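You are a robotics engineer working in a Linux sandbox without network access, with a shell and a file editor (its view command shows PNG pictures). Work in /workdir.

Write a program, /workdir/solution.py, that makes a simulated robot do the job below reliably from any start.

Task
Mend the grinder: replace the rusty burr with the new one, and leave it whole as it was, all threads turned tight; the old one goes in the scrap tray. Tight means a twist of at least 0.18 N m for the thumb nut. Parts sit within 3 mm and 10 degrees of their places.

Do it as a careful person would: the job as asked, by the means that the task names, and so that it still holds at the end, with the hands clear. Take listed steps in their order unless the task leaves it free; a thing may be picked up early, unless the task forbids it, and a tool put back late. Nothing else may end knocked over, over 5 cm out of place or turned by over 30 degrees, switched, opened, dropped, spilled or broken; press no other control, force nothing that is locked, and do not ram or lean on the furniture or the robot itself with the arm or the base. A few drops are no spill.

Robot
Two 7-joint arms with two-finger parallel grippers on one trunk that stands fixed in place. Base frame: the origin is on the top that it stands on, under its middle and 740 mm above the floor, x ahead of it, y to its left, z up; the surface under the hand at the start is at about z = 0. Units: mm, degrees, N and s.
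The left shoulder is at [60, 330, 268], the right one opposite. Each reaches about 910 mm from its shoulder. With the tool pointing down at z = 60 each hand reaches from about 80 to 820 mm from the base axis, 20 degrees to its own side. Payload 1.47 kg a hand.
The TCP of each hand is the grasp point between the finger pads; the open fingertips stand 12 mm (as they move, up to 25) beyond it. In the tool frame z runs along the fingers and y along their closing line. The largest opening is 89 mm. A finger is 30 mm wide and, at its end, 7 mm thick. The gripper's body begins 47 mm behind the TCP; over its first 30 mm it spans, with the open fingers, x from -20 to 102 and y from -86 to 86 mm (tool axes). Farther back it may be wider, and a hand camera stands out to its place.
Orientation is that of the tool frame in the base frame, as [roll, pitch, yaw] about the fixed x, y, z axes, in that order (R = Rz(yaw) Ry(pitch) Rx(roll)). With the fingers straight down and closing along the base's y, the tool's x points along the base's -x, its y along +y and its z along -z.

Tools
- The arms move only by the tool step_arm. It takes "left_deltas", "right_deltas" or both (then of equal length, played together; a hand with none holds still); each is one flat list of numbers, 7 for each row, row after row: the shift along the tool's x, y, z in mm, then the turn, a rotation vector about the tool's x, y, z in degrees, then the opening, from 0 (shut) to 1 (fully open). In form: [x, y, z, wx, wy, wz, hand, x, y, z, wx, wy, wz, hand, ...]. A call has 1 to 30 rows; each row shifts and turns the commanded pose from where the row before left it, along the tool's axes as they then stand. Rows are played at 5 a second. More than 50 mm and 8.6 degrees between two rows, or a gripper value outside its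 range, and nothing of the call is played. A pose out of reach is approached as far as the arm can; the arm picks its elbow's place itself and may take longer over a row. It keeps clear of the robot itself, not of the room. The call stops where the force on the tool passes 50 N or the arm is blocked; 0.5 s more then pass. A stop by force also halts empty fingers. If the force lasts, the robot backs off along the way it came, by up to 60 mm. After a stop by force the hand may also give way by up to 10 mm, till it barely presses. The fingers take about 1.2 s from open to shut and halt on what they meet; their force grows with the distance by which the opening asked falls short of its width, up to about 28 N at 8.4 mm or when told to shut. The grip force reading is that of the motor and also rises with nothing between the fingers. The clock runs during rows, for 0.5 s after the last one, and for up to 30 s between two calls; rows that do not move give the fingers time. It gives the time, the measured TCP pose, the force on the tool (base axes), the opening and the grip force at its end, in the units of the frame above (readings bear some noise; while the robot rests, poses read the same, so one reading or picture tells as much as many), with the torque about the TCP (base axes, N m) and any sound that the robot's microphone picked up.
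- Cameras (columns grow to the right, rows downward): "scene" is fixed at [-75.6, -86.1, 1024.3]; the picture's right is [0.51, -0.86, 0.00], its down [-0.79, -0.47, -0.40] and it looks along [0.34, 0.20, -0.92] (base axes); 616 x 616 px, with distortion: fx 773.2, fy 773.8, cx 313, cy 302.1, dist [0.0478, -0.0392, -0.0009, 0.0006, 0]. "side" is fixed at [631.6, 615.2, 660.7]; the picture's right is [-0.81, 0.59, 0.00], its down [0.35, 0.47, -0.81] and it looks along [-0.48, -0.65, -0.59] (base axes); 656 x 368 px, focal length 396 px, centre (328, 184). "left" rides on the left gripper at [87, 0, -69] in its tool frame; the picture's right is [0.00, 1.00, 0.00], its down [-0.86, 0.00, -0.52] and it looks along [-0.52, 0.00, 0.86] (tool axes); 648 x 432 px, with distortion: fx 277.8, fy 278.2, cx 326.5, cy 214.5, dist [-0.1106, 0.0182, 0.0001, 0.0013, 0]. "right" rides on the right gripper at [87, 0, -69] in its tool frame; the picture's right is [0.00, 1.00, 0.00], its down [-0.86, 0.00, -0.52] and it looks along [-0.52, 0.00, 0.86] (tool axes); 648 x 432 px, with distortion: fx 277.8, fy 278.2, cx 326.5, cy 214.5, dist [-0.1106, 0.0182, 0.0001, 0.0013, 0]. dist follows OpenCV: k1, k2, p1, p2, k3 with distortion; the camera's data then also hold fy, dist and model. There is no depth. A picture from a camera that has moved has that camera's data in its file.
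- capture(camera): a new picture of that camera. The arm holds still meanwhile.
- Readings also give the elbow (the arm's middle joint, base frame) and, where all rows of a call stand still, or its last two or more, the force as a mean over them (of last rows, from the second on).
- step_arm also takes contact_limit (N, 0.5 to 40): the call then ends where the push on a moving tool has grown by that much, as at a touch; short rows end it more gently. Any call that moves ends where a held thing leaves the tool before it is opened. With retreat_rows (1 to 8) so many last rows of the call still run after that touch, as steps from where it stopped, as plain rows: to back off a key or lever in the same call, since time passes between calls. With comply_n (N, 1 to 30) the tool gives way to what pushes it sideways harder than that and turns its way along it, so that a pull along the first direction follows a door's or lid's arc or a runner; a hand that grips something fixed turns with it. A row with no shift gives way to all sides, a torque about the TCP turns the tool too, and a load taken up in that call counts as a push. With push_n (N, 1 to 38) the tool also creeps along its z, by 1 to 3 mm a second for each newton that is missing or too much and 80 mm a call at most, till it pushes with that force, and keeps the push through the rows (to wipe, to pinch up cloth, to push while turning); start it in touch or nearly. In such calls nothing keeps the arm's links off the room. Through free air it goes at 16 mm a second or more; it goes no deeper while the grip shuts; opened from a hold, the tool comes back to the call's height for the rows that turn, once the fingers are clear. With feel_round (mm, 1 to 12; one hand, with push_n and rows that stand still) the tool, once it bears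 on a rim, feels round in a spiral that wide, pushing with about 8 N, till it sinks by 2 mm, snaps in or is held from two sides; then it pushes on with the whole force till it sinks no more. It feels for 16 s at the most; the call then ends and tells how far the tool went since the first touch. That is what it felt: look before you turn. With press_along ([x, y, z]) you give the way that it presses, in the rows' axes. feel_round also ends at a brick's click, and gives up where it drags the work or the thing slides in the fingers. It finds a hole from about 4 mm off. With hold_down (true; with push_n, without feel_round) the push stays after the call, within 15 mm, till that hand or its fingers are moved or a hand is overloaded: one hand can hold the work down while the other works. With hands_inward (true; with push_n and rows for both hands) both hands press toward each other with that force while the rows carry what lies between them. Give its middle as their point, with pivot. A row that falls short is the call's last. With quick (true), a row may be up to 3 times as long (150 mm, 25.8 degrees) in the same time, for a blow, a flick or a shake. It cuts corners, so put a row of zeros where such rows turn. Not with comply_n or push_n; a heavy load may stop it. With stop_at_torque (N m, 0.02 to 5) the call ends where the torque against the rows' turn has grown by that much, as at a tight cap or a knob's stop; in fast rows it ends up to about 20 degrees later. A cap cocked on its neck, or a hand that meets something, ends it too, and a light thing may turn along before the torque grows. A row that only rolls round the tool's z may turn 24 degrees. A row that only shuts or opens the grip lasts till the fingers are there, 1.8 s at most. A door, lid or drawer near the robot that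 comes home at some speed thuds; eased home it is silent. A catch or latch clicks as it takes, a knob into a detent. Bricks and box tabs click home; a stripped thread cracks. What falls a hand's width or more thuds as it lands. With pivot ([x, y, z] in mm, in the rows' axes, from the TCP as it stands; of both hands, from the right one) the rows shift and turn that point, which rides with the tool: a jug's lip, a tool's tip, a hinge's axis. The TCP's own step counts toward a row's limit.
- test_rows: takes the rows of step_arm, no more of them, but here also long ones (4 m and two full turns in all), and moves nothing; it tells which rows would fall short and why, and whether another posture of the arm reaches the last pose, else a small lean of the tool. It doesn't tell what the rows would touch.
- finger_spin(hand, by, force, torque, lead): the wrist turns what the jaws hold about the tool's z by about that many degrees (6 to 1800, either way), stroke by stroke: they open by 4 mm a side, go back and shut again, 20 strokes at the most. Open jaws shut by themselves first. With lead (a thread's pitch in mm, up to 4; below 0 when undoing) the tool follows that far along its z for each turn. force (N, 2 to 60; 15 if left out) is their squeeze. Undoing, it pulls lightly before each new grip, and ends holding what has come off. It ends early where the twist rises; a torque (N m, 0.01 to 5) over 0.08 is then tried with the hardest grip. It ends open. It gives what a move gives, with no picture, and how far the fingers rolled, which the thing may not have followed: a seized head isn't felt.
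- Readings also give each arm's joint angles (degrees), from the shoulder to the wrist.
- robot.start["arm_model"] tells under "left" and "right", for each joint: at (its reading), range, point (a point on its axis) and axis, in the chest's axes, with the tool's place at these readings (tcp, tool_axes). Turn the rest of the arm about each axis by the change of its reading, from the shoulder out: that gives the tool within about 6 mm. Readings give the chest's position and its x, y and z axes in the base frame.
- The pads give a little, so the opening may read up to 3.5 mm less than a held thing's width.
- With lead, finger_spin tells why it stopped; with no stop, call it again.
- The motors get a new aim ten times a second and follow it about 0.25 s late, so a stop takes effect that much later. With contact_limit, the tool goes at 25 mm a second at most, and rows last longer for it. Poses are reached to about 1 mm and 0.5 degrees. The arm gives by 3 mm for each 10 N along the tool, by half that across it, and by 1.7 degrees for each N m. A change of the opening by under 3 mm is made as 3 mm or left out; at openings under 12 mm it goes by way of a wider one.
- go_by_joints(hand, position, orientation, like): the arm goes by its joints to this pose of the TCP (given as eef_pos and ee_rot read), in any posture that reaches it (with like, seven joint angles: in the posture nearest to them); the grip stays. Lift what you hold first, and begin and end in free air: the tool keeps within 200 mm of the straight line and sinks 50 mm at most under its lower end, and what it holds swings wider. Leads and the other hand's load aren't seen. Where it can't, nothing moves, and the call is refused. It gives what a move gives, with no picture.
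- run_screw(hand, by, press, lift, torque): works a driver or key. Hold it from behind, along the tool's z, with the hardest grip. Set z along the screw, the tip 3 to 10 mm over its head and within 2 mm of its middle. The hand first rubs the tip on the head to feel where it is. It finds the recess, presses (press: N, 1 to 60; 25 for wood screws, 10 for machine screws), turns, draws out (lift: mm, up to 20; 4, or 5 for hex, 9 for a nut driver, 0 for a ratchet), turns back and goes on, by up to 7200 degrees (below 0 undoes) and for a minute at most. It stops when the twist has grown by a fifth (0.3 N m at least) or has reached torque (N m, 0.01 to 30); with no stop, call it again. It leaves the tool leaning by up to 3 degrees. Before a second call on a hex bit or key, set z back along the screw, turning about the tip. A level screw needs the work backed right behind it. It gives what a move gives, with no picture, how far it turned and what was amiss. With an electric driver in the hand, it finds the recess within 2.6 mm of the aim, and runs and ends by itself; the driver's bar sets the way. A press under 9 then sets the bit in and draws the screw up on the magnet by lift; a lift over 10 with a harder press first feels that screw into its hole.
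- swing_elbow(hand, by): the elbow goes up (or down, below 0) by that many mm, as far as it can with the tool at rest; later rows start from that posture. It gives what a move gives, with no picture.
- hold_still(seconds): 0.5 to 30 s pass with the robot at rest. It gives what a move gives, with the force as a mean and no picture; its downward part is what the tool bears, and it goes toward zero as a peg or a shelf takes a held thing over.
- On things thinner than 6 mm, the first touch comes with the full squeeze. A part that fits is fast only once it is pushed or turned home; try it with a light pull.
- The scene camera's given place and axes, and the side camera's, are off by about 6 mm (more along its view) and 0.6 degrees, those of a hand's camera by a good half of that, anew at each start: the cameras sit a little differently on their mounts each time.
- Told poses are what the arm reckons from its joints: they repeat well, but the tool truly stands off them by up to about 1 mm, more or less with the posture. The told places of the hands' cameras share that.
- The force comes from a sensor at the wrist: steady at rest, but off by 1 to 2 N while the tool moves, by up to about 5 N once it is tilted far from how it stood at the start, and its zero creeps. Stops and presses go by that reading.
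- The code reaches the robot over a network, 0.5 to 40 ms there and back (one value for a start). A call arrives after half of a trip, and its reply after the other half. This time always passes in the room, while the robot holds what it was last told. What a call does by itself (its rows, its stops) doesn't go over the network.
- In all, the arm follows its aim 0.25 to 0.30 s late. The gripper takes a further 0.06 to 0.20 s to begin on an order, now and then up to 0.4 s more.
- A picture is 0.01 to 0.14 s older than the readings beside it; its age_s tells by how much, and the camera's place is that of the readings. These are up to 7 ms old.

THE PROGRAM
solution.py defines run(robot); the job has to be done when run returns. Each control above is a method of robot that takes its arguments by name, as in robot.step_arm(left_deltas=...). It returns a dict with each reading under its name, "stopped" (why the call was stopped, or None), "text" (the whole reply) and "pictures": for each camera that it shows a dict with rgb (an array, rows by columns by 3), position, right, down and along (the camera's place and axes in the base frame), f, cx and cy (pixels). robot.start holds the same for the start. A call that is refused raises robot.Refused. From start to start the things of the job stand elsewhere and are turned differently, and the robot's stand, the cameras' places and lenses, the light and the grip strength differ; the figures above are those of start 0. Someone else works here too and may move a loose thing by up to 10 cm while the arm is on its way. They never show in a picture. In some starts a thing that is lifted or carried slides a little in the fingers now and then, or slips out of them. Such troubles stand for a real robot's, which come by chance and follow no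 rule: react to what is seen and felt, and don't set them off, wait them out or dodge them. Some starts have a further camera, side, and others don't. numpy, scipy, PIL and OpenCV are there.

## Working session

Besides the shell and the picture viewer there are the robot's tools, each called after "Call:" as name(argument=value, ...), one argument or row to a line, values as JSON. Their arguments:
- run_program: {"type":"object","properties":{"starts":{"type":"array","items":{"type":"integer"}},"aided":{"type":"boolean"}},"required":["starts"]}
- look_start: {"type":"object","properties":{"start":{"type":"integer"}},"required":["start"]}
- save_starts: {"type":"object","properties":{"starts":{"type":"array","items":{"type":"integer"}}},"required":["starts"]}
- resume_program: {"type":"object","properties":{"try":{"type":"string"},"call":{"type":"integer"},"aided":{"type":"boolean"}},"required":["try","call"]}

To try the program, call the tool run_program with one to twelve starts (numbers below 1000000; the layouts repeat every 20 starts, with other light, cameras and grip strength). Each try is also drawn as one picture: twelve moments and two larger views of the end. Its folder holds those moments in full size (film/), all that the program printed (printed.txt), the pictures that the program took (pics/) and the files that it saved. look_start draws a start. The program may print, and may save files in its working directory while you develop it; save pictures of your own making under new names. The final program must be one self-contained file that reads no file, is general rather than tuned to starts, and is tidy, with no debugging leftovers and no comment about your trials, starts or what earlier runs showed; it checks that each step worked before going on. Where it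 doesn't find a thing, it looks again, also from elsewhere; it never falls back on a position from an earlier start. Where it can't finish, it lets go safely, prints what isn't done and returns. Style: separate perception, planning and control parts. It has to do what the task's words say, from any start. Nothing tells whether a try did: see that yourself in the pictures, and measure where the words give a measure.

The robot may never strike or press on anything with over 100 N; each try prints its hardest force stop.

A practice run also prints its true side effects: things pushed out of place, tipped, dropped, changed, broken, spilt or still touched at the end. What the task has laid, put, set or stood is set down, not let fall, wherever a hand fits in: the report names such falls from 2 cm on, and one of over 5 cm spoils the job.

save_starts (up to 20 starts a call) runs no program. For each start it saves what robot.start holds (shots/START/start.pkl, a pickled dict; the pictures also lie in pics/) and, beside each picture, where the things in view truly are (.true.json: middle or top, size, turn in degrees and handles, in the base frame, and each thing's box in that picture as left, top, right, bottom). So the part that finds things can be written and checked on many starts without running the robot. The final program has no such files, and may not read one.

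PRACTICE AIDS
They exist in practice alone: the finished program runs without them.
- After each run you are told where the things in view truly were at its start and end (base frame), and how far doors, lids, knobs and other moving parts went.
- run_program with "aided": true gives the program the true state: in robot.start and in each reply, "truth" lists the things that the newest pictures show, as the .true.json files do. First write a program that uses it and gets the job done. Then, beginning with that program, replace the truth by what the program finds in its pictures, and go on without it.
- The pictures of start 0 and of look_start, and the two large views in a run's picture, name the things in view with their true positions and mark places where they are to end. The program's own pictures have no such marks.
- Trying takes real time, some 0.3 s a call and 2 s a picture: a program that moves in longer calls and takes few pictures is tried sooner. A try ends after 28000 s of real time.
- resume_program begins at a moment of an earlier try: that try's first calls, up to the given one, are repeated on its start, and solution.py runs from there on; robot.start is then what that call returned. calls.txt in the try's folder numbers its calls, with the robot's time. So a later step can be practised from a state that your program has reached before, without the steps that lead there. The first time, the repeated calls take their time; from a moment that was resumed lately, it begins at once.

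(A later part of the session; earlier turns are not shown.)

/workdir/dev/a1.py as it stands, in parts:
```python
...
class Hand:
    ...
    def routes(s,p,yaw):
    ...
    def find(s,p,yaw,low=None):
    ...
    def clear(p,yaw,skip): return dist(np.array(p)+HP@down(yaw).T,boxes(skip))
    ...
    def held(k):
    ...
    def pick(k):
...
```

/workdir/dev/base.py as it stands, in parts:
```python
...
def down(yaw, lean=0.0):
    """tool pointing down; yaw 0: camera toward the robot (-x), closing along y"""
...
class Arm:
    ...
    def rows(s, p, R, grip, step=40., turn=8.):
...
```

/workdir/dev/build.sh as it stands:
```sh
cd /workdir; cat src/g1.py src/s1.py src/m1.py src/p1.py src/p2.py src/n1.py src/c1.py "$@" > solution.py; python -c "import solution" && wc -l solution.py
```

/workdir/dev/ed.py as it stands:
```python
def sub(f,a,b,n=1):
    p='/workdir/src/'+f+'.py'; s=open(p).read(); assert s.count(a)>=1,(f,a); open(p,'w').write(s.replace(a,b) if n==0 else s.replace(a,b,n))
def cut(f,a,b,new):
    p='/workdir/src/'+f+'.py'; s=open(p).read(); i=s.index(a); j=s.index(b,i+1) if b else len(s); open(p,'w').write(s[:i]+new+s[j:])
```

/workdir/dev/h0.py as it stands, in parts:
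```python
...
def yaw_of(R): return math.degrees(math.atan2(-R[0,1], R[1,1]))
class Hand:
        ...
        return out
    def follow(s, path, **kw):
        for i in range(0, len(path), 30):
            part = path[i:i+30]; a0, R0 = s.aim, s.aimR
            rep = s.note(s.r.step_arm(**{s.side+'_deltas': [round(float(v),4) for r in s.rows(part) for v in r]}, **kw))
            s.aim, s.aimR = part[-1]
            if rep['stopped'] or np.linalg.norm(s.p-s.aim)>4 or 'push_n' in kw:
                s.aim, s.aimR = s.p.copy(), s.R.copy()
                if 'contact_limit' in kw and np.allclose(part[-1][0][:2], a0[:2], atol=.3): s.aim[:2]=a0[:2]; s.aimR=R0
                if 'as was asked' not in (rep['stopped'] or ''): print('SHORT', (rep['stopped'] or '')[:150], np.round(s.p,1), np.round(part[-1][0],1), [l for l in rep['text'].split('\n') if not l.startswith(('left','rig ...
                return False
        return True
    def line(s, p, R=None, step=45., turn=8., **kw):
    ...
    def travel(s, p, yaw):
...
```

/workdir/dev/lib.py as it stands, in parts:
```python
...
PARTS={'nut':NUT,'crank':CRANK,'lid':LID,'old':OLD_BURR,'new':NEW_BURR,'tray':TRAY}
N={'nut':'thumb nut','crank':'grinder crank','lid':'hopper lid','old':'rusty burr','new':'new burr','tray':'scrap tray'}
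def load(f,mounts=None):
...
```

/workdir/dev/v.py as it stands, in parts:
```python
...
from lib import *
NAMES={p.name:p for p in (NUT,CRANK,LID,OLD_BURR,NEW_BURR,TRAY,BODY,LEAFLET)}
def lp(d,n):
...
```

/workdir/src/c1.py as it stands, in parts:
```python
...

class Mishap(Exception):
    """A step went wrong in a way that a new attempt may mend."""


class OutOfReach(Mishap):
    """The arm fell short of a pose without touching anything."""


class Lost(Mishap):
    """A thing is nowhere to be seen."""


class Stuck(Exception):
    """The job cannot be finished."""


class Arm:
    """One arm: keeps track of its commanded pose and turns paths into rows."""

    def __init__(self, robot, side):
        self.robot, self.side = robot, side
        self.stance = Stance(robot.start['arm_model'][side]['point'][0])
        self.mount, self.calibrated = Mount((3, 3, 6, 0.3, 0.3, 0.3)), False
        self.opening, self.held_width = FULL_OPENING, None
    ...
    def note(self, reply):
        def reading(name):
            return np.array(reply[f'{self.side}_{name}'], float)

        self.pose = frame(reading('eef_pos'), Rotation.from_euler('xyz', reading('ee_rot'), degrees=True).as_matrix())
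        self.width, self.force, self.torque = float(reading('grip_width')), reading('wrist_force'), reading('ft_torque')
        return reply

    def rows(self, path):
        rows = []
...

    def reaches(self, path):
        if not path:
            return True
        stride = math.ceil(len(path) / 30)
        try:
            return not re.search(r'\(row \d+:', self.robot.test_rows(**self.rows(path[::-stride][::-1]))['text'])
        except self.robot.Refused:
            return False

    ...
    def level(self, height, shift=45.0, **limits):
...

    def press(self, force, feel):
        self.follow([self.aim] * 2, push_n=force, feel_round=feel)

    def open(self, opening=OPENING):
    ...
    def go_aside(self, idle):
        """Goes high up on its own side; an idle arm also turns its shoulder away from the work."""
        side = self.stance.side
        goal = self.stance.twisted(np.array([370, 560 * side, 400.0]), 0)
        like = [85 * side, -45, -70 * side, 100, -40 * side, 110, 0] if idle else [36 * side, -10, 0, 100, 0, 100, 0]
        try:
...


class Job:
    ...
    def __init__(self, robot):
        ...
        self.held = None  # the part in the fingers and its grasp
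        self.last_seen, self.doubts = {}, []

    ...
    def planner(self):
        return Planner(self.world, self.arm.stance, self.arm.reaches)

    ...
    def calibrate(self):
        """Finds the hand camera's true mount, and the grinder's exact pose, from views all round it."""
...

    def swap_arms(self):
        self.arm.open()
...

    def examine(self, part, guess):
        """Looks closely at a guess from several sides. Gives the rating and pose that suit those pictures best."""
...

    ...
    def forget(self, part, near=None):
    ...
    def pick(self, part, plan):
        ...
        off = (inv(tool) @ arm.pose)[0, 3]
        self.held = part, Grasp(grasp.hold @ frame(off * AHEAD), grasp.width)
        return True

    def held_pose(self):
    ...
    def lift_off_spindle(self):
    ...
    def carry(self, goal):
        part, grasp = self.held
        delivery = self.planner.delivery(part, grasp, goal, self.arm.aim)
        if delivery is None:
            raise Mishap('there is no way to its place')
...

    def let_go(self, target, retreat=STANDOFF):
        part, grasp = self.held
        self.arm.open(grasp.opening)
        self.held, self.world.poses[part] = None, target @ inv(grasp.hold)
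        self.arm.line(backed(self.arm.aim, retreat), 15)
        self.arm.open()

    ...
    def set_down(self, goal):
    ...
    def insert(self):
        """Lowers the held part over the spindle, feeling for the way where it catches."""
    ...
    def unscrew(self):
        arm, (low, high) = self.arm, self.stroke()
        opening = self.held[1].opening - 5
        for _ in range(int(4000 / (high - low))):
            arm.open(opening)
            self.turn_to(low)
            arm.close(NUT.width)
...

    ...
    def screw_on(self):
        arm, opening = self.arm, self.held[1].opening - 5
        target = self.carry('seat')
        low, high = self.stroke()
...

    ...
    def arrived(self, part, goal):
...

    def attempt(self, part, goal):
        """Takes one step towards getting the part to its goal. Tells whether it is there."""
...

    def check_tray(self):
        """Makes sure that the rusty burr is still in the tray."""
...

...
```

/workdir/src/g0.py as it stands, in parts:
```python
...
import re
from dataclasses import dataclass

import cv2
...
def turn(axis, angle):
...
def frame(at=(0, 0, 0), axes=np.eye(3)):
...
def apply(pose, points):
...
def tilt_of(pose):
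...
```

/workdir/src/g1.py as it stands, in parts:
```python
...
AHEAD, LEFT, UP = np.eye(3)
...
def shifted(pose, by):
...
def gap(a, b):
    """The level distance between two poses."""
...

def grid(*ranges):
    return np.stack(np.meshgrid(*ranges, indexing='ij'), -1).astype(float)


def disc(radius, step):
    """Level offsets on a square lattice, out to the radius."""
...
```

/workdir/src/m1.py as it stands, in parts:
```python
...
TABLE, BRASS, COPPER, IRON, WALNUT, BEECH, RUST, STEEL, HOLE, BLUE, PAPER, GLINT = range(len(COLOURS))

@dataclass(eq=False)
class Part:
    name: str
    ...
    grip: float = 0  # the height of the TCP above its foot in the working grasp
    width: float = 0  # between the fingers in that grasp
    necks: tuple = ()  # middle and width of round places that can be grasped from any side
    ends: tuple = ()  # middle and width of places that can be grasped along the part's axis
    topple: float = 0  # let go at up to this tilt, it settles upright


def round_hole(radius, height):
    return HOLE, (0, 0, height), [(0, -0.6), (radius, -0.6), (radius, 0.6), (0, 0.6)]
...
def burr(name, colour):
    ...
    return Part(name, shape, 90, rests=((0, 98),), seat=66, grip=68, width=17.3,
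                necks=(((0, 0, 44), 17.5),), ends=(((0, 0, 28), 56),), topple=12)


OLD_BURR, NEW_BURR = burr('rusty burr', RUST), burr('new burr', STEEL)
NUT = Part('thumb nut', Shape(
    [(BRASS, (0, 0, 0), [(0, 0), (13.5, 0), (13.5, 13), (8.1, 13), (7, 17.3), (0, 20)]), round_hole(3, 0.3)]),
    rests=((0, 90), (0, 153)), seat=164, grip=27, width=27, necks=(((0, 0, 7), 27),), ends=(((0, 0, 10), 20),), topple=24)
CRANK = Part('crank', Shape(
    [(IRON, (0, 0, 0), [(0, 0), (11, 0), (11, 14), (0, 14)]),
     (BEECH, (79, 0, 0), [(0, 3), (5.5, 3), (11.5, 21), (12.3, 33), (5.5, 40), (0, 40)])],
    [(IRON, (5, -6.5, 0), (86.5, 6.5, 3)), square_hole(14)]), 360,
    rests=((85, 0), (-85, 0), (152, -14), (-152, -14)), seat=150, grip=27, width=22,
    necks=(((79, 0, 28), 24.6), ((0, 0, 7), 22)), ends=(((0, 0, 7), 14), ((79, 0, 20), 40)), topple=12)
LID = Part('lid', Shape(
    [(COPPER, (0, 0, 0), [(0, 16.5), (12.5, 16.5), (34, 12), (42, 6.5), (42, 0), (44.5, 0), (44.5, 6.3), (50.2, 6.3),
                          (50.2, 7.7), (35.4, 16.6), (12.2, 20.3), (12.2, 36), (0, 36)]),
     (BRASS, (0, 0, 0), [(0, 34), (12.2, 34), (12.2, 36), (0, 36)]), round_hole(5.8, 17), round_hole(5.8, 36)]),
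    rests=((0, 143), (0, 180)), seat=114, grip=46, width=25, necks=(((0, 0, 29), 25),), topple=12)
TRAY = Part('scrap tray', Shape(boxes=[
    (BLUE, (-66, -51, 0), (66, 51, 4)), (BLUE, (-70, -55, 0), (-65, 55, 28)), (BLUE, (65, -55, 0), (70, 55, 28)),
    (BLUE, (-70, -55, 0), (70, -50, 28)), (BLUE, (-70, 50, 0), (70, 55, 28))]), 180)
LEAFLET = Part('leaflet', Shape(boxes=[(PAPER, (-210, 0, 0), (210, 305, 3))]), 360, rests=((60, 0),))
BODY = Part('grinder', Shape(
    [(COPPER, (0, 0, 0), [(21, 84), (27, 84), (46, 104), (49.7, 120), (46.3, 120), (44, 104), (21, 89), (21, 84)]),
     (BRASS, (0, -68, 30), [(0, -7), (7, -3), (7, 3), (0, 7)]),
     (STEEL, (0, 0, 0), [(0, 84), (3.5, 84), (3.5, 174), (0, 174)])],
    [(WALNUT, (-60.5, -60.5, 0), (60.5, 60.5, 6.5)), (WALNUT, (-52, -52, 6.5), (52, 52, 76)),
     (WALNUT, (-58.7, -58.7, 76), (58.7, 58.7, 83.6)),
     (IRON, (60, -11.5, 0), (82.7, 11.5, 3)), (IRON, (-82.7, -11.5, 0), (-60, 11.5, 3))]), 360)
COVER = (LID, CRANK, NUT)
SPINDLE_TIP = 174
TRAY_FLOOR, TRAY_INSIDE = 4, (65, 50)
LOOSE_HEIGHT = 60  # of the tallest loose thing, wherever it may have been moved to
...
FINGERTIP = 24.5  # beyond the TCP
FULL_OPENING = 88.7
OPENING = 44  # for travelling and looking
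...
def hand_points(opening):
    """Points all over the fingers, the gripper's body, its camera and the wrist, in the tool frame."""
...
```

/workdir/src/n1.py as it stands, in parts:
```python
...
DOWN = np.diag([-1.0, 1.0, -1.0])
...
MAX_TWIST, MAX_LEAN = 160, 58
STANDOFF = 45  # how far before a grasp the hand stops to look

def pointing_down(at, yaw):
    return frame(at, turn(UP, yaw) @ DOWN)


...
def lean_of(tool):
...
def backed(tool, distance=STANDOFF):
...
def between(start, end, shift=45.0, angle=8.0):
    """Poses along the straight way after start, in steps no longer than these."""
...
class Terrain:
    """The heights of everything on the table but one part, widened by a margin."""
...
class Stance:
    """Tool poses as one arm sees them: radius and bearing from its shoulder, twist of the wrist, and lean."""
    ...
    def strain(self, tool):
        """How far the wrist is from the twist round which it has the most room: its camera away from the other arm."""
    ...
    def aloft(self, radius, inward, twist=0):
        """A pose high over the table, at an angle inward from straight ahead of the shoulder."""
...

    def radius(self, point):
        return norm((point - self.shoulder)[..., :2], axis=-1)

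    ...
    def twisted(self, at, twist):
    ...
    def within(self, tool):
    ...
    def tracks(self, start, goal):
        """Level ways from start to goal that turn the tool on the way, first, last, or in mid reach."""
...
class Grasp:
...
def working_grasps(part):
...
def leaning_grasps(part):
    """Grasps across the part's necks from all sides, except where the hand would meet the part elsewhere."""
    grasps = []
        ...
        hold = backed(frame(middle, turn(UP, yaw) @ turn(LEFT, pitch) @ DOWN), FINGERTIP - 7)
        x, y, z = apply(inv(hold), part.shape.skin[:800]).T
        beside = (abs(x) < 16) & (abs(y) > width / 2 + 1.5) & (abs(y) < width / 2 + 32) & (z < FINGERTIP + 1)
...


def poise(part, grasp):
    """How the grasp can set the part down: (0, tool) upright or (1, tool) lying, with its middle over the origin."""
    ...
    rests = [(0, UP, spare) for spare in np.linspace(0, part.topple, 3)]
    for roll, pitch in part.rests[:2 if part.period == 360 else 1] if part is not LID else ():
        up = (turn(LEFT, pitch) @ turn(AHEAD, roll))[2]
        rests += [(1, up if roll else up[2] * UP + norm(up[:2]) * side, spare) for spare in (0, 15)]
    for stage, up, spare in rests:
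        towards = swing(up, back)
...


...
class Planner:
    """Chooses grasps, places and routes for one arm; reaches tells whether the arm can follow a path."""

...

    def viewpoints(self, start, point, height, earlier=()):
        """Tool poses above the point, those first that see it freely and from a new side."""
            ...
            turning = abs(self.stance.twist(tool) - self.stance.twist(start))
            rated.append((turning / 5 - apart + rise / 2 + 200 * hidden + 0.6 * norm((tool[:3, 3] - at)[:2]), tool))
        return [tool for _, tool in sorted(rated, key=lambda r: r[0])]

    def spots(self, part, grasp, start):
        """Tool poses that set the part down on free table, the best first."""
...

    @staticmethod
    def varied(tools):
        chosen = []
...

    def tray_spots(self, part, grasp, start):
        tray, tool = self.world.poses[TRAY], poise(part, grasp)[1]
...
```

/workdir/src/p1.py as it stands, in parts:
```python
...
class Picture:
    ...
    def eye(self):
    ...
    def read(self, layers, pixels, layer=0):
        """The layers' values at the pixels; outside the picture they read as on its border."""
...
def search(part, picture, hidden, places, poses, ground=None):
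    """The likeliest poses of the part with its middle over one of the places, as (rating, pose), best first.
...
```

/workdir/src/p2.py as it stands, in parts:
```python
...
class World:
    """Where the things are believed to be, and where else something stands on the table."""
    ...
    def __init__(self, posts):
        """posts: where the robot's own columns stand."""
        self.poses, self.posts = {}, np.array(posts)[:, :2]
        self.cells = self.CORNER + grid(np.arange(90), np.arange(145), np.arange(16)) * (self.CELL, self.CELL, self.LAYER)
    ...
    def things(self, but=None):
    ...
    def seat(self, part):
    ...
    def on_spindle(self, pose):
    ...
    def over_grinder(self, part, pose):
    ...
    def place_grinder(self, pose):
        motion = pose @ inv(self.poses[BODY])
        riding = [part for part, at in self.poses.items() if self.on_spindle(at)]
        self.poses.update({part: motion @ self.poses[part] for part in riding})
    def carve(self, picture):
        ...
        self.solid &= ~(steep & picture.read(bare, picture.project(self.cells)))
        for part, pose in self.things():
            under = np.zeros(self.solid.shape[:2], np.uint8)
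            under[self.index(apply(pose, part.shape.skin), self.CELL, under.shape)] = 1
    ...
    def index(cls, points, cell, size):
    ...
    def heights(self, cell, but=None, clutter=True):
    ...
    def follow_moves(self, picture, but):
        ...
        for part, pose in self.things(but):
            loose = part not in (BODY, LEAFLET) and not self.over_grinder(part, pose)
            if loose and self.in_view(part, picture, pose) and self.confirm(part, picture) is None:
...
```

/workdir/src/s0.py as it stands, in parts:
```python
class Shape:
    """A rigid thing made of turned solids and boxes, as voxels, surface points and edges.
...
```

```bash
cd /workdir; python - <<'E'
exec(open('/workdir/dev/ed.py').read())
sub('c1',"like = [85 * side, -45, -70 * side, 100, -40 * side, 110, 0] if idle else [36 * side, -10, 0, 100, 0, 100, 0]","like = [85, -45, -70, 100, -40, 110, 0] if idle else [-36, -10, 0, 100, 0, 100, 0]")
sub('c1',"""        side = self.stance.side
        goal = self.stance.twisted(np.array([370, 560 * side, 400.0]), 0)""","""        goal = self.stance.twisted(np.array([370, 560 * self.stance.side, 400.0]), 0)""")
E
cat > dev/probe.py <<'E'
def MAIN(j):
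    out=[]
    for arm,idle in ((j.arm,j.idle),(j.idle,j.arm)):
        print(idle.side,idle.go_aside(True),j.robot.last[idle.side+'_joint angles'],j.robot.last[idle.side+'_elbow'])
        print(arm.side,arm.go_aside(False),j.robot.last[arm.side+'_joint angles'],j.robot.last[arm.side+'_elbow'])
        arm.open(); st=arm.stance
        arm.follow(next(st.tracks(arm.aim,st.aloft(400,20)))[1:] and [shifted(p,400*UP) for p in next(st.tracks(arm.aim,st.aloft(400,20)))[1:]])
        print(j.robot.last[arm.side+'_joint angles'])
        pts=list(product((50,90,130,170,220),(-140,-70,0,70,140,210,280))) if arm.side=='right' else [(60+r*math.cos(b),330+r*math.sin(b)) for r in (110,140,170,200) for b in (-1.3,-0.5)]
        for x,y in pts:
            for tw in range(-150,151,50):
                g=st.twisted(np.array([x,y,65.]),tw); tr=next(st.tracks(arm.aim,g)); n=len(tr)
                path=[shifted(p,UP*(400-150*k/n)) for k,p in enumerate(tr)][1:]+[g]
                stride=math.ceil(len(path)/30)
                t=j.robot.r.test_rows(**arm.rows(path[::-stride][::-1]))['text']
                out.append((arm.side,x,y,tw,g,len(path[::-stride]),t))
        arm.follow([shifted(p,400*UP) for p in next(st.tracks(arm.aim,st.aloft(400,0)))[1:]])
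    pickle.dump(out,open('probe.pkl','wb'))
E
bash dev/build.sh dev/tail.py dev/probe.py
```

```text
1760 solution.py
```

Call:
run_program(
  starts=[2],
  aided=true,
)

```text
start 2: the program ran to its end; ended at 27 s after 311 calls; force stops 0; side effects: none; picture: runs/036_start2/film.png
truly, at the start (base frame, mm): new burr middle [87.0, 222.0, 28.0], turned 141.0 degrees; hopper lid middle [220.0, 270.0, 132.0], turned -90.0 degrees; grinder crank middle [220.0, 229.0, 170.0], turned -90.0 degrees; thumb nut middle [220.0, 270.0, 174.0], turned -90.0 degrees; scrap tray top [270.0, -40.0, 4.0], turned -90.0 degrees; scrap tray middle [270.0, -40.0, 14.0], turned -90.0 degrees; grinder leaflet middle [576.0, 212.0, 133.0], turned -98.0 degrees
truly, at the end (base frame, mm): new burr middle [87.0, 222.0, 28.0], turned 141.0 degrees; hopper lid middle [220.0, 270.0, 132.0], turned -90.0 degrees; grinder crank middle [220.0, 229.0, 170.0], turned -90.0 degrees; thumb nut middle [220.0, 270.0, 174.0], turned -90.0 degrees; scrap tray top [270.0, -40.0, 4.0], turned -90.0 degrees; grinder leaflet middle [576.0, 212.0, 133.0], turned -98.0 degrees
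truly, parts that move: grounds drawer slides from 0 (shut) to 60 (open) mm: 0 at the start, 0 to 0 on the way, 0 at the end
left True [48.0, -40.9, -53.2, 102.9, -32.6, 102.3, 31.5] [-21.0, 483.0, 509.9]
right True [-27.4, -16.5, -7.4, 105.4, -2.1, 90.9, 2.0] [27.0, -320.8, 563.9]
[-1.6, -14.3, 18.2, 102.6, 4.1, 91.0, -3.8]
right True [48.1, -41.0, -53.5, 102.9, -32.5, 102.3, 31.4] [-21.0, -483.9, 509.9]
left True [-28.2, -16.2, -6.8, 105.2, -2.0, 91.0, 1.9] [29.0, 320.0, 564.2]
[-2.3, -14.2, 18.7, 102.6, 4.2, 91.1, -3.9]
t 27 real 90 cpu 2 pics 0 tests 0
```

```bash
cd /workdir; cat > dev/t18.py <<'E'
import sys; sys.path.insert(0,'/workdir/dev')
from lib import *
o=pickle.load(open('runs/036_start2/probe.pkl','rb'))
def code(t,n):
    m=re.search(r'\(row (\d+): (.*)',t)
    if not m: return '..'
    c='B' if "robot's body" in t else 'A' if 'other arm' in t else 'J' if 'joint' in t else 'S' if 'itself' in t else '?'
    return c+('+' if 'another posture' in t else '-')
rows={}
for side,x,y,tw,g,n,t in o: rows.setdefault((side,round(x),round(y)),[]).append(code(t,n))
for x in (50,90,130,170,220): print(x,' | '.join('%d:'%y+''.join(rows['right',x,y]) for y in (-140,-70,0,70,140,210,280)))
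for k,v in rows.items():
    if k[0]=='left': print(k,' '.join(v))
print([t for *_,t in o if code(t,0)[0]=='?'][:2]); print(o[0][-1]); print([t for *_,t in o if code(t,0)=='A-'][0]); print([t for *_,t in o if code(t,0)=='..'][0])
E
python dev/t18.py
```

```text
50 -140:.............. | -70:....B-..B-B-B- | 0:B-B-B-B-B-B-B- | 70:B-B-....B-..B- | 140:......A+...... | 210:A-A-A-A-A-A-A- | 280:A-A-A-A-A-A-A-
90 -140:.............. | -70:.............. | 0:..........B-.. | 70:.............. | 140:.............. | 210:A-A-A-A-A-A-A+ | 280:A-A-A-A-A-A-A-
130 -140:.............. | -70:.............. | 0:.............. | 70:.............. | 140:.............. | 210:....A+A+A-.... | 280:A-A-A-A-A-A-A-
170 -140:.............. | -70:.............. | 0:.............. | 70:.............. | 140:.............. | 210:........A-.... | 280:A+A-A-A-A-A-A-
220 -140:.............. | -70:.............. | 0:.............. | 70:.............. | 140:.............. | 210:.............. | 280:..........A-..
('left', 89, 224) B- B- B- B- B- B- B-
('left', 157, 277) B- B- B- B- B- B- B-
('left', 97, 195) B- B+ J+ J+ J+ B+ B-
('left', 183, 263) B- B- J+ J+ J+ B+ B-
('left', 105, 166) .. .. .. .. .. .. J+
('left', 209, 248) .. .. .. .. .. .. J+
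('left', 113, 137) .. .. .. .. .. .. ..
('left', 236, 234) .. .. .. .. .. .. ..
[]
every row is in reach
right hand would fall short: row 17 (row 17: the arm would meet the other arm; short by 170.0 mm and 0.0 degrees; no clear posture reaches the last pose from here; it does with the tool turned by [4.0, 15.0, 0.0] degrees about the base axes)
every row is in reach
```

```bash
cd /workdir; python - <<'E'
exec(open('/workdir/dev/ed.py').read())
# ---- things
sub('m1',"    ends: tuple = ()  # middle and width of places that can be grasped along the part's axis",
         "    ends: tuple = ()  # middle, width and slant of places that can be grasped from above and below")
sub('m1',"ends=(((0, 0, 28), 56),)","ends=(((0, 0, 28), 56, 0),)")
sub('m1',"ends=(((0, 0, 10), 20),)","ends=(((0, 0, 10), 20, 0),)")
sub('m1',"ends=(((0, 0, 7), 14), ((79, 0, 20), 40))","ends=(((0, 0, 7), 14, 0),)")
sub('m1',"necks=(((0, 0, 29), 25),), topple=12)","necks=(((0, 0, 29), 25),),\n    ends=(((44, 0, 5.2), 10.8, 31),), topple=12)")
sub('m1',"COVER = (LID, CRANK, NUT)\n","""MAST = Part('foot of the mast', Shape([(IRON, (0, 0, 0), [(0, 0), (48, 0), (48, 90), (0, 90)])],
                                      [(IRON, (-95, -30, 90), (74, 30, 106))]), 360)
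FIXTURES = (BODY, LEAFLET, MAST)
COVER = (LID, CRANK, NUT)
""")
sub('p2',"self.poses, self.posts = {}, np.array(posts)[:, :2]","self.poses, self.posts = {MAST: np.eye(4)}, np.array(posts)[:, :2]")
sub('p2',"part not in (BODY, LEAFLET) and","part not in FIXTURES and")
sub('p2',"""        for part, pose in self.things():
            under =""","""        for part, pose in self.things(but=MAST):
            under =""")
sub('p2',"riding = [part for part, at in self.poses.items() if self.on_spindle(at)]","riding = [part for part, at in self.things() if self.on_spindle(at)]")
# ---- planning
sub('n1',"""    def radius(self, point):""","""    def crowding(self, tool):
        \"\"\"By how much the hand, its wrist or its camera come too near the other arm's column or the mast.\"\"\"
        points, radii = apply(tool, np.array([(0, 0, -60), (0, 0, -240), (95, 0, -70)])), np.array([60, 60, 25])
        posts = (self.shoulder * (1, -1, 1), 100), (0 * UP, 50)
        return max(0, *((radii + radius - norm((points - post)[:, :2], axis=1)).max() for post, radius in posts))

    def radius(self, point):""")
sub('n1',"""    width: float

    @property
    def opening(self):
        return round(self.width + 17)
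""","""    width: float
    slack: float = 17  # by how much the fingers open wider than that

    @property
    def opening(self):
        return round(self.width + self.slack)
""")
cut('n1','''    """Grasps across the part's necks from all sides''','''        x, y, z = apply(inv(hold)''','''    """Grasps across the part's necks and ends from all sides, except where the hand would meet the part elsewhere."""
    yaws, grasps = range(0, 360, 15), []
    holds = [(frame(middle, turn(UP, yaw) @ turn(LEFT, pitch) @ DOWN), width)
             for (middle, width), yaw, pitch in product(part.necks, yaws, range(-176, 181, 8))]
    holds += [(frame(axes=turn(UP, yaw)) @ frame(middle, turn(LEFT, slant - 90) @ turn(UP, roll)), width)
              for (middle, width, slant), yaw, roll in product(part.ends, yaws, (90, -90))]
    for hold, width in holds:
        hold = backed(hold, FINGERTIP - 7)
''')
E
python - <<'E'
import sys; sys.path.insert(0,'/workdir/dev')
from lib import *
print((turn(LEFT,31-90)@turn(UP,90)).round(2))
for p in (NUT,CRANK,LID,NEW_BURR):
    g=leaning_grasps(p); print(p.name,len(g),sum(abs(x.hold[2,1])>.5 for x in g))
E
```

```text
[[ 0.   -0.52 -0.86]
 [ 1.    0.    0.  ]
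 [ 0.   -0.86  0.52]]
thumb nut 1128 48
crank 1020 34
lid 120 48
new burr 862 48
```

```bash
cd /workdir; python - <<'E'
exec(open('/workdir/dev/ed.py').read())
sub('n1',"""    for roll, pitch in part.rests[:2 if part.period == 360 else 1] if part is not LID else ():
        up = (turn(LEFT, pitch) @ turn(AHEAD, roll))[2]
        rests += [(1, up if roll else up[2] * UP + norm(up[:2]) * side, spare) for spare in (0, 15)]
""","""    if part is LID:
        rests.append((1, UP, 66))  # from there it still falls flat
    else:
        for roll, pitch in part.rests[:2 if part.period == 360 else 1]:
            up = (turn(LEFT, pitch) @ turn(AHEAD, roll))[2]
            rests += [(1, up if roll else up[2] * UP + norm(up[:2]) * side, spare) for spare in (0, 15)]
""")
sub('n1',"""@dataclass
class Plan:""",'''def awkwardness(part, grasp, pose):
    """The cost of taking the part from this pose by a leaning grasp and setting it down; None if it cannot be set down."""
    ending = poise(part, grasp)
    if ending is None:
        return None
    stage, tool = ending
    leans = lean_of(pose @ grasp.hold), lean_of(tool)
    skew = abs(90 - math.degrees(math.acos(np.clip((pose @ grasp.hold)[2, 1], -1, 1))))
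    return max(leans) + sum(leans) / 4 + 2 * skew * (part is not LID) + (300 if stage else 2 * tilt_of(tool @ inv(grasp.hold)))


@dataclass
class Plan:''')
cut('n1','''    """Chooses grasps, places and routes for one arm''','''    def viewpoints''','''    """Chooses grasps, places and routes for one arm.

    verdict tells of a path whether the arm can follow it, main is the stance of the arm that does the job,
    and failures are the tool poses of grasps that did not work.
    """

    def __init__(self, world, stance, verdict, main, failures):
        self.world, self.stance, self.verdict, self.main, self.failures = world, stance, verdict, main, failures

    def route(self, start, goal, part=None, grasp=None, before=(), after=()):
        """A path between two tool poses that the arm can follow between two other paths, or None."""
        terrain = Terrain(self.world, 22, but=part, least=LOOSE_HEIGHT)
        points = grasp.load(part) if grasp else hand_points(OPENING)
        for low in (True,) if grasp else (False, True):
            for path in self.stance.routes(start, goal, points, terrain, low):
                verdict = self.verdict([*before, *path, *after])
                if verdict is not Verdict.OTHER_WAY:
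                    return path if verdict is Verdict.FREE else None
        return None

    def way_out(self, part, grasp, start):
        """A short level path that takes the held part from under whatever overhangs it."""
        shifts = sorted(disc(45, 5), key=norm)
        tools = [shifted(start, shift + 4 * UP) for shift in shifts]
        rises = Terrain(self.world, 2.5, but=part).rise(tools, apply(inv(grasp.hold), part.shape.skin[:400]))
        if rises[0] < 20 or rises.min() > 0 or self.world.over_grinder(part, start @ inv(grasp.hold)):
            return []
        return [tools[0], *between(tools[0], tools[np.argmax(rises <= 0)], 5)]

''')
sub('n1',"""def pointing_down(""",'''class Verdict(Enum):
    FREE = 'the arm can follow the path'
    OTHER_WAY = 'it cannot, but may get to its end by another'
    BARRED = 'it cannot be at its end'


def pointing_down(''')
sub('g1',"from dataclasses import dataclass\n","from dataclasses import dataclass, replace\nfrom enum import Enum\n")
sub('n1',"""            rated.append((turning / 5 - apart + rise / 2 + 200 * hidden + 0.6 * norm((tool[:3, 3] - at)[:2]), tool))""",
"""            cost = turning / 5 - apart + rise / 2 + 200 * hidden + 2 * self.stance.crowding(tool)
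            rated.append((cost + 0.6 * norm((tool[:3, 3] - at)[:2]), tool))""")
cut('n1',"    def spots(","    @staticmethod\n    def varied",'''    def free_places(self, part, start, room, headroom):
        """The best places on the table for the part, with their costs."""
        world, grinder, here = self.world, self.world.poses[BODY][:3, 3], self.world.poses[part]
        places = world.places(grinder, 520, 20)
        cells = World.index(places, 5, room.shape)
        lacks = [abs(stance.radius(places) - 430) - 140 for stance in (self.stance, self.main)]
        lacks += [160 - places[:, 0], 210 - norm(places, axis=1), 100 - headroom[cells], 2 * (45 + part.shape.size / 3 - room[cells])]
        if not world.over_grinder(part, here):
            lacks.append(80 - norm((places - here[:3, 3])[:, :2], axis=1))
        costs = norm(places - grinder, axis=1) + norm((places - start[:3, 3])[:, :2], axis=1) / 4 + 5 * np.maximum(lacks, 0).sum(0)
        return [(costs[k], places[k]) for k in np.argsort(costs)[:120]]

    def regrasp_costs(self, part, grasp, tools):
        """For a part that is set down lying by these tool poses: whether it could not be stood up from there."""
        rest = tools[0] @ inv(grasp.hold)
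        rated = [(awkwardness(part, other, rest), other) for other in leaning_grasps(part) if lean_of(rest @ other.hold) <= MAX_LEAN]
        terrain, costs = Terrain(self.world, 15, but=part), np.full(len(tools), 300)
        for _, other in sorted((r for r in rated if r[0] is not None), key=lambda r: r[0])[:2]:
            later = tools @ inv(grasp.hold) @ other.hold
            easy = [self.main.within(tool) and not self.main.crowding(tool) for tool in later]
            costs[easy & (terrain.rise(later, hand_points(other.opening)) < 5)] = 0
        return costs

    def spots(self, part, grasp, start):
        """Tool poses that set the part down on free table, the best first."""
        stance, (stage, tool), heights = self.stance, poise(part, grasp), self.world.heights(5, but=part)
        room, headroom = (5 * cv2.distanceTransform(np.uint8(heights < level), cv2.DIST_L2, 5) for level in (1, 100))
        options = [(cost, frame(place, turn(UP, yaw)) @ tool)
                   for cost, place in self.free_places(part, start, room, headroom) for yaw in range(0, 360, 30)]
        options = [(cost + 4 * stance.crowding(tool), tool) for cost, tool in options if stance.within(tool)]
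        if not options:
            return []
        costs, tools = map(np.array, zip(*options))
        outline = apply(inv(grasp.hold), part.shape.skin[:100]) @ tools[:, :3, :3].transpose(0, 2, 1) + tools[:, None, :3, 3]
        costs += 10 * np.maximum(45 - room[World.index(outline, 5, room.shape)].min(1), 0)
        blocked, cramped = (Terrain(self.world, margin, but=part).rise(tools, grasp.load(part)) > 1 for margin in (10, 30))
        twists = np.array([stance.twist(tool) for tool in tools])
        costs += 100 * cramped + abs(twists - stance.twist(start)) / 5 + np.maximum(abs(twists) - 110, 0)
        if stage:
            costs += self.regrasp_costs(part, grasp, tools)
        return self.varied(tools[k] for k in np.argsort(costs) if not blocked[k])

''')
cut('n1',"    def tray_spots(",None,'''    def effort(self, tool, start):
        """The cost of bringing the hand from start to this pose: twisting, and nearness to its limits."""
        twist = self.stance.twist(tool)
        return abs(twist - self.stance.twist(start)) / 4 + max(0, abs(twist) - 110) + 4 * self.stance.crowding(tool)

    def tray_spots(self, part, grasp, start):
        tray, tool = self.world.poses[TRAY], poise(part, grasp)[1]
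        offsets = np.array(list(product((0, -15, 15, -30, 30), (0, -15, 15), [TRAY_FLOOR])))
        tools = [tray @ frame(offset, turn(UP, yaw)) @ tool for offset in offsets for yaw in range(0, 360, 30)]
        rises = Terrain(self.world, 8, but=part).rise(tools, grasp.load(part))
        tools = [tool for tool, rise in zip(tools, rises) if rise <= 2 and self.stance.within(tool)]
        return self.varied(sorted(tools, key=lambda tool: gap(tool @ inv(grasp.hold), tray) + self.effort(tool, start) / 2))

    def seats(self, part, grasp, start):
        """Tool poses that seat the part in the grinder; the lid, if it can, as it was."""
        options = []
        for yaw in range(0, 360, part.period or 45):
            tool = self.world.seat(part) @ frame(axes=turn(UP, yaw)) @ grasp.hold
            if self.stance.within(tool):
                cost = self.effort(tool, start) + 100 * (part is LID and yaw != 0) + (part is NUT) * self.stance.strain(tool)
                options.append((cost, tool))
        return [tool for _, tool in sorted(options, key=lambda option: option[0])]

    def delivery(self, part, grasp, goal, start, before=(), tries=8):
        """The path that carries the part to just above its goal, and the tool pose there; or None."""
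        targets = {'aside': self.spots, 'tray': self.tray_spots, 'seat': self.seats}[goal](part, grasp, start)
        for target in targets[:tries]:
            above = shifted(target, UP * (SPINDLE_TIP + 12 - part.seat if goal == 'seat' else LOOSE_HEIGHT + 12))
            path = self.route(start, above, part, grasp, before, [target, backed(target, 80)])
            if path is not None:
                return path, target
        return None

    def clear_grasps(self, part, grasps, shifts):
        """Those grasps that the hand has room for, with a cost for lack of room.

        Where need be they are raised a little off the table, opened less wide or shifted sideways.
        """
        pose = self.world.poses[part]
        tight, roomy = Terrain(self.world, 2.5, but=part), Terrain(self.world, 15, but=part)
        for grasp in grasps:
            if lean_of(pose @ grasp.hold) > MAX_LEAN or not self.stance.within(pose @ grasp.hold):
                continue
            for shift, slack in product(shifts, (grasp.slack, 9)):
                tool, points = pose @ grasp.hold @ frame(shift * AHEAD), hand_points(round(grasp.width + slack))
                rise = tight.rise([backed(tool, distance) for distance in (0, 15, 30, STANDOFF)], points).max()
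                rise = max(0, rise + 1.5, tight.rise([tool], points[points[:, 2] < -30])[0] + 8)
                if rise <= 5:
                    tool = shifted(tool, rise * UP)
                    cost = 60 * (roomy.rise([tool], points)[0] > 0) + 5 * rise + 6 * (abs(shift) + grasp.slack - slack)
                    yield cost, Grasp(inv(pose) @ tool, grasp.width, slack)
                    break

    def first_feasible(self, part, options, start, tries):
        """The cheapest of the options (cost, grasp, goal) that the arm can both take and deliver."""
        rated, tried = [], []
        for cost, grasp, goal in options:
            tool = self.world.poses[part] @ grasp.hold
            failed = sum(alike(tool, other, 30, 25) for other in self.failures)
            rated.append((cost + self.effort(tool, start) + 120 * failed, tool, grasp, goal))
        for _, tool, grasp, goal in sorted(rated, key=lambda option: option[0]):
            if len(tried) >= tries or any(alike(tool, other, 30, 14) for other in tried):
                continue
            tried.append(tool)
            route = self.route(start, backed(tool), after=[tool])
            if route is not None and self.delivery(part, grasp, goal, tool, [*route, tool], tries=4):
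                return Plan(grasp, goal, route)
        return None

    def direct_options(self, part, goal):
        """Grasps from straight above, which can take an upright part all the way."""
        pose = self.world.poses[part]
        for cost, grasp in self.clear_grasps(part, working_grasps(part) if tilt_of(pose) < 10 else [], [0]):
            if part is LID and goal == 'seat':
                seated = self.world.seat(part) @ grasp.hold
                cost += 3 * self.effort(seated, seated)
            if part is NUT and self.world.on_spindle(pose):
                cost += self.stance.strain(pose @ grasp.hold)
            yield cost, grasp, goal

    def leaning_options(self, part, goal):
        """All other grasps, which take the part to a better pose on free table, or to the tray."""
        for cost, grasp in self.clear_grasps(part, leaning_grasps(part), (0, 5, -5)):
            awkward = awkwardness(part, grasp, self.world.poses[part])
            if awkward is not None:
                yield (cost + awkward % 300, grasp, goal) if goal == 'tray' else (cost + awkward, grasp, 'aside')

    def plan(self, part, goal, start):
        return (self.first_feasible(part, self.direct_options(part, goal), start, 8)
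                or self.first_feasible(part, self.leaning_options(part, goal), start, 40))
''')
sub('g1',"def grid(",'''def alike(a, b, distance, angle):
    """Whether two poses differ by no more than that."""
    cosine = (np.trace(a[:3, :3].T @ b[:3, :3]) - 1) / 2
    return norm(a[:3, 3] - b[:3, 3]) <= distance and cosine >= math.cos(math.radians(angle))


def grid(''')
E
grep -n "len(between" src/*.py
```

```text
src/c1.py:84:            if gap(self.pose, goal) < 0.5 and abs(self.pose - goal).max() < 1.5 and len(between(self.pose, goal, 2, 0.8)) == 1:
src/c1.py:316:            if gap(pose, believed) > 4 or not same_pose(part, pose, believed, 8, 8) or len(between(pose, believed, 45, 10)) > 1:
```

```bash
cd /workdir; python - <<'E'
exec(open('/workdir/dev/ed.py').read())
sub('n1','''def awkwardness(part, grasp, pose):
    """The cost of taking the part from this pose by a leaning grasp and setting it down; None if it cannot be set down."""''','''def awkwardness(part, grasp, pose, lying=300):
    """The cost of taking the part from this pose by a leaning grasp and setting it down; None if that cannot be done."""''')
sub('n1',"(300 if stage else","(lying if stage else")
sub('n1',"""            awkward = awkwardness(part, grasp, self.world.poses[part])
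            if awkward is not None:
                yield (cost + awkward % 300, grasp, goal) if goal == 'tray' else (cost + awkward, grasp, 'aside')""",
"""            awkward = awkwardness(part, grasp, self.world.poses[part], 0 if goal == 'tray' else 300)
            if awkward is not None:
                yield cost + awkward, grasp, 'tray' if goal == 'tray' else 'aside'""")
cut('c1','class Mishap','class Stuck','''class Mishap(Exception):
    """A step went wrong in a way that a new attempt may mend."""

    weight = 1  # how much patience it costs


class OutOfReach(Mishap):
    """The arm fell short of a pose without touching anything."""


class Lost(Mishap):
    """A thing is nowhere to be seen."""

    weight = 10


class Blocked(Mishap):
    """Neither hand can get at a thing."""

    weight = 8


''')
sub('c1',"""        return reply

    def rows""","""        self.contorted = max(abs(reading('joint angles')[[0, 2]])) > 115
        return reply

    def rows""")
cut('c1',"    def reaches(","    def follow(",'''    def verdict(self, path):
        if not path:
            return Verdict.FREE
        stride = math.ceil(len(path) / 30)
        try:
            text = self.robot.test_rows(**self.rows(path[::-stride][::-1]))['text']
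        except self.robot.Refused:
            return Verdict.OTHER_WAY
        if not re.search(r'\\(row \\d+:', text):
            return Verdict.FREE
        return Verdict.BARRED if 'no clear posture' in text else Verdict.OTHER_WAY

    def reaches(self, path):
        return self.verdict(path) is Verdict.FREE

''')
sub('c1',"if gap(self.pose, goal) < 0.5 and abs(self.pose - goal).max() < 1.5 and len(between(self.pose, goal, 2, 0.8)) == 1:","if gap(self.pose, goal) < 0.5 and alike(self.pose, goal, 1.6, 0.8):")
sub('c1',"or len(between(pose, believed, 45, 10)) > 1:","or not alike(pose, believed, 45, 10):")
sub('c1',"    def press(self, force, feel):",'''    def draw_back(self, distance):
        """Draws the open hand back as far as it can, turning it a little first where that helps."""
        starts = [self.aim @ frame(axes=turn(UP, angle)) for angle in (0, 15, -15, 40, -40)]
        paths = [between(self.aim, start) + between(start, backed(start, distance), 15) for start in starts]
        with suppress(OutOfReach):
            self.follow(next(filter(self.reaches, paths), paths[0]))

    def press(self, force, feel):''')
sub('c1',"self.last_seen, self.doubts = {}, []","self.last_seen, self.doubts, self.failures = {}, [], []")
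sub('c1',"Planner(self.world, self.arm.stance, self.arm.reaches)","Planner(self.world, self.arm.stance, self.arm.verdict, self.main.stance, self.failures)")
cut('c1',"    def swap_arms(","    def examine(",'''    def park(self, idle):
        """Takes the empty hand high up and to its own side, which also brings the arm into a plain posture."""
        arm = self.arm
        arm.open()
        self.travel([arm.stance.aloft(400, 0), arm.stance.aloft(450, 40), shifted(arm.aim, UP * max(0, 400 - arm.aim[2, 3]))])
        return arm.pose[2, 3] > 330 and arm.go_aside(idle)

    def swap_arms(self):
        if not self.park(idle=True):
            raise Blocked('the arm cannot make way for the other')
        self.arm, self.idle = self.idle, self.arm
        self.arm.go_aside(idle=False)
        self.arm.open()

''')
sub('c1',"self.held = part, Grasp(grasp.hold @ frame(off * AHEAD), grasp.width)","self.held = part, replace(grasp, hold=grasp.hold @ frame(off * AHEAD))")
sub('c1',"""        part, grasp = self.held
        delivery =""","""        part, grasp = self.held
        self.arm.follow(self.planner.way_out(part, grasp, self.arm.aim), contact_limit=10)
        delivery =""")
sub('c1',"self.arm.line(backed(self.arm.aim, retreat), 15)","self.arm.draw_back(retreat)")
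sub('c1',"""        self.arm.open(grasp.opening)
        self.held, self""","""        self.arm.open(grasp.opening)
        self.held, self""")
sub('c1',"opening = self.held[1].opening - 5\n        for _ in range(int(4000 / (high - low))):\n            arm.open(opening)","for _ in range(int(4000 / (high - low))):\n            arm.open(NUT.width + 12)")
sub('c1',"""        arm, opening = self.arm, self.held[1].opening - 5
        target = self.carry('seat')""","""        arm, target = self.arm, self.carry('seat')""")
sub('c1',"arm.open(opening)\n            arm.level(target","arm.open(NUT.width + 12)\n            arm.level(target")
cut('c1',"    def attempt(","    def check_tray(",'''    def plan(self, part, goal):
        """A plan from where the hand is, or else from the arm's plain posture; None if there is none."""
        plan = None if self.arm.contorted else self.planner.plan(part, goal, self.arm.aim)
        if plan is None:
            self.park(idle=False)
            plan = self.planner.plan(part, goal, self.arm.aim)
        return plan

    def carry_out(self, part, plan):
        """Tells whether the part was taken to the plan's goal, rather than seen to call for a new plan."""
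        if not self.pick(part, plan):
            return False
        if self.world.on_spindle(self.world.poses[part]):
            if part is NUT:
                self.unscrew()
            self.lift_off_spindle()
        if plan.goal != 'seat':
            self.set_down(plan.goal)
        elif part is NUT:
            self.screw_on()
        else:
            self.insert()
        return True

    def attempt(self, part, goal):
        """Takes one step towards getting the part to its goal. Tells whether it is there."""
        for thing in (part, TRAY) if goal == 'tray' else (part,):
            if thing not in self.world.poses:
                self.find(thing)
        if self.arrived(part, goal):
            return True
        helping = self.arm is not self.main
        if not self.arm.calibrated:
            self.calibrate()
        plan = self.plan(part, 'aside' if helping else goal)
        if plan is None:
            self.swap_arms()
            if helping:
                raise Blocked('neither hand can get at it')
            return False
        self.failures.append(self.world.poses[part] @ plan.grasp.hold)
        done = self.carry_out(part, plan)
        self.failures.pop()
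        if done and helping:
            self.swap_arms()
        return done and (plan.goal == 'seat' or self.arrived(part, goal))

    def free_hand(self):
        """Sets down what is still held, opens the fingers and draws them clear."""
        arm = self.arm
        if arm.held_width and not self.world.on_spindle(self.held_pose()):
            with suppress(Mishap):
                self.set_down('aside')
                return
        if arm.held_width:
            with suppress(Mishap):
                arm.level(FINGERTIP, 4, contact_limit=4)
        if self.held:
            self.forget(self.held[0], near=self.held_pose())
        self.held = None
        with suppress(Mishap):
            arm.open(max(arm.opening, round(arm.width) + 9 * bool(arm.held_width)))
            arm.draw_back(STANDOFF)
            arm.open()

    def bring(self, part, goal):
        if self.arm is not self.main:
            self.swap_arms()
        patience = 30
        while patience > 0:
            try:
                if self.attempt(part, goal):
                    return
                patience -= 1
            except Mishap as mishap:
                if isinstance(mishap, Lost) and goal == 'aside':
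                    return  # it is off the grinder, and is sought again when it is needed
                print(f'{part.name}: {mishap}')
                patience -= mishap.weight
                if not self.held and not isinstance(mishap, OutOfReach):
                    self.forget(part)
                self.free_hand()
        raise Stuck(f'the {part.name} cannot be brought to its place')

''')
sub('c1',"arm.open(max(arm.opening, round(arm.width) + 9 * bool(arm.held_width)))","arm.open(min(FULL_OPENING, arm.opening or round(arm.width) + 12))")
E
sed -i 's/^NAMES={p.name:p for p in (NUT,CRANK,LID,OLD_BURR,NEW_BURR,TRAY,BODY,LEAFLET)}/NAMES={p.name:p for p in (NUT,CRANK,LID,OLD_BURR,NEW_BURR,TRAY,BODY,LEAFLET,MAST)}/; s/w.poses={NAMES\[k\]:v for k,v in r\[.poses.\].items()}/w.poses.update({NAMES[k]:v for k,v in r["poses"].items()})/' dev/v.py
cat > dev/t19.py <<'E'
import sys; sys.path.insert(0,'/workdir/dev')
from v import *
def Q(p): return '[%.1f %.1f %.1f y%.0f l%.0f]'%(*p[:3,3],yaw_of(p),lean_of(p))
st=Stance((60,-330))
for r,part in (('033_start118',OLD_BURR),('033_start100',NEW_BURR),('033_start104',NUT),('033_start147',None),('033_start103',None),('033_start107',None)):
    d='/workdir/runs/'+r
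    last=[l for l in open(d+'/log.txt') if ' plan ' in l][-1]; part=[p for n,p in NAMES.items() if 'plan '+n in last][0]; goal=last.split(part.name)[1].split()[0]
    n=len(glob.glob(d+'/p[0-9]*.pkl'))
    for m in range(n,0,-1):
        p,w=lp(d,m)
        if part in w.poses: break
    P=Planner(w,st,lambda path:Verdict.FREE,st,[]); t=time.time()
    plan=P.plan(part,goal,st.aloft(430,30)); pose=w.poses[part]
    print(r,part.name,goal,m,n,apply(pose,part.shape.middle).round(),round(tilt_of(pose)),p.r['truth'][N[[k for k in PARTS if PARTS[k] is part][0]]]['centre'],'->',plan and (Q(pose@plan.grasp.hold),plan.grasp.width,plan.grasp.slack,poise(part,plan.grasp)[0],len(P.way_out(part,plan.grasp,pose@plan.grasp.hold))),'%.1fs'%(time.time()-t))
E
python dev/t19.py
```

```text
033_start118 rusty burr tray 24 80 [277.  -1.  12.] 98 [276.0, -2.0, 13.0] -> None 0.3s
033_start100 new burr seat 35 106 [178. 121.  12.] 100 [179.0, 122.0, 13.0] -> ('[178.1 123.8 35.4 y10 l18]', 56, 17, 1, 0) 1.3s
033_start104 thumb nut seat 61 117 [453.  68.  14.] 91 [453.0, 67.0, 14.0] -> ('[442.8 59.8 30.1 y-140 l30]', 20, 9, 1, 0) 1.4s
033_start147 rusty burr aside 33 69 [ 239. -157.   13.] 101 [240.0, -162.0, 22.0] -> ('[226.4 -175.6 27.4 y-125 l5]', 17.5, 17, 1, 0) 1.2sTraceback (most recent call last):
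  File "/workdir/dev/t19.py", line 14, in <module>
    print(r,part.name,goal,m,n,apply(pose,part.shape.middle).round(),round(tilt_of(pose)),p.r['truth'][N[[k for k in PARTS if PARTS[k] is part][0]]]['centre'],'->',plan and (Q(pose@plan.grasp.hold),plan.grasp.width,plan.grasp.slack,poise(part,plan.grasp)[0],len(P.way_out(part,plan.grasp,pose@plan.grasp.hold))),'%.1fs'%(time.time()-t))
                                                                                          ~~~~~~~~~~~~^^^^^^^^^^^^^^^^^^^^^^^^^^^^^^^^^^^^^^^^^^^^^^
KeyError: 'rusty burr'
```

```bash
cd /workdir; sed -i "s/p.r\['truth'\]\[N\[\[k for k in PARTS if PARTS\[k\] is part\]\[0\]\]\]\['centre'\]/p.r['truth'].get(N[[k for k in PARTS if PARTS[k] is part][0]],{}).get('centre')/" dev/t19.py; python dev/t19.py | tail -2; ls runs/033_start118/*.pkl | wc -l; ls runs/033_start103/*.pkl | wc -l; python dev/v.py 033_start118 22 23 24 21
```

```text
033_start103 rusty burr tray 14 56 [271. 121.  94.] 0 None -> ('[270.6 120.6 134.5 y-90 l0]', 17.3, 17, 0, 0) 0.2s
033_start107 new burr seat 125 125 [372. 191.  13.] 98 [370.0, 191.0, 13.0] -> ('[385.5 191.0 27.9 y-180 l6]', 17.5, 17, 1, 0) 1.1s
80
56
```

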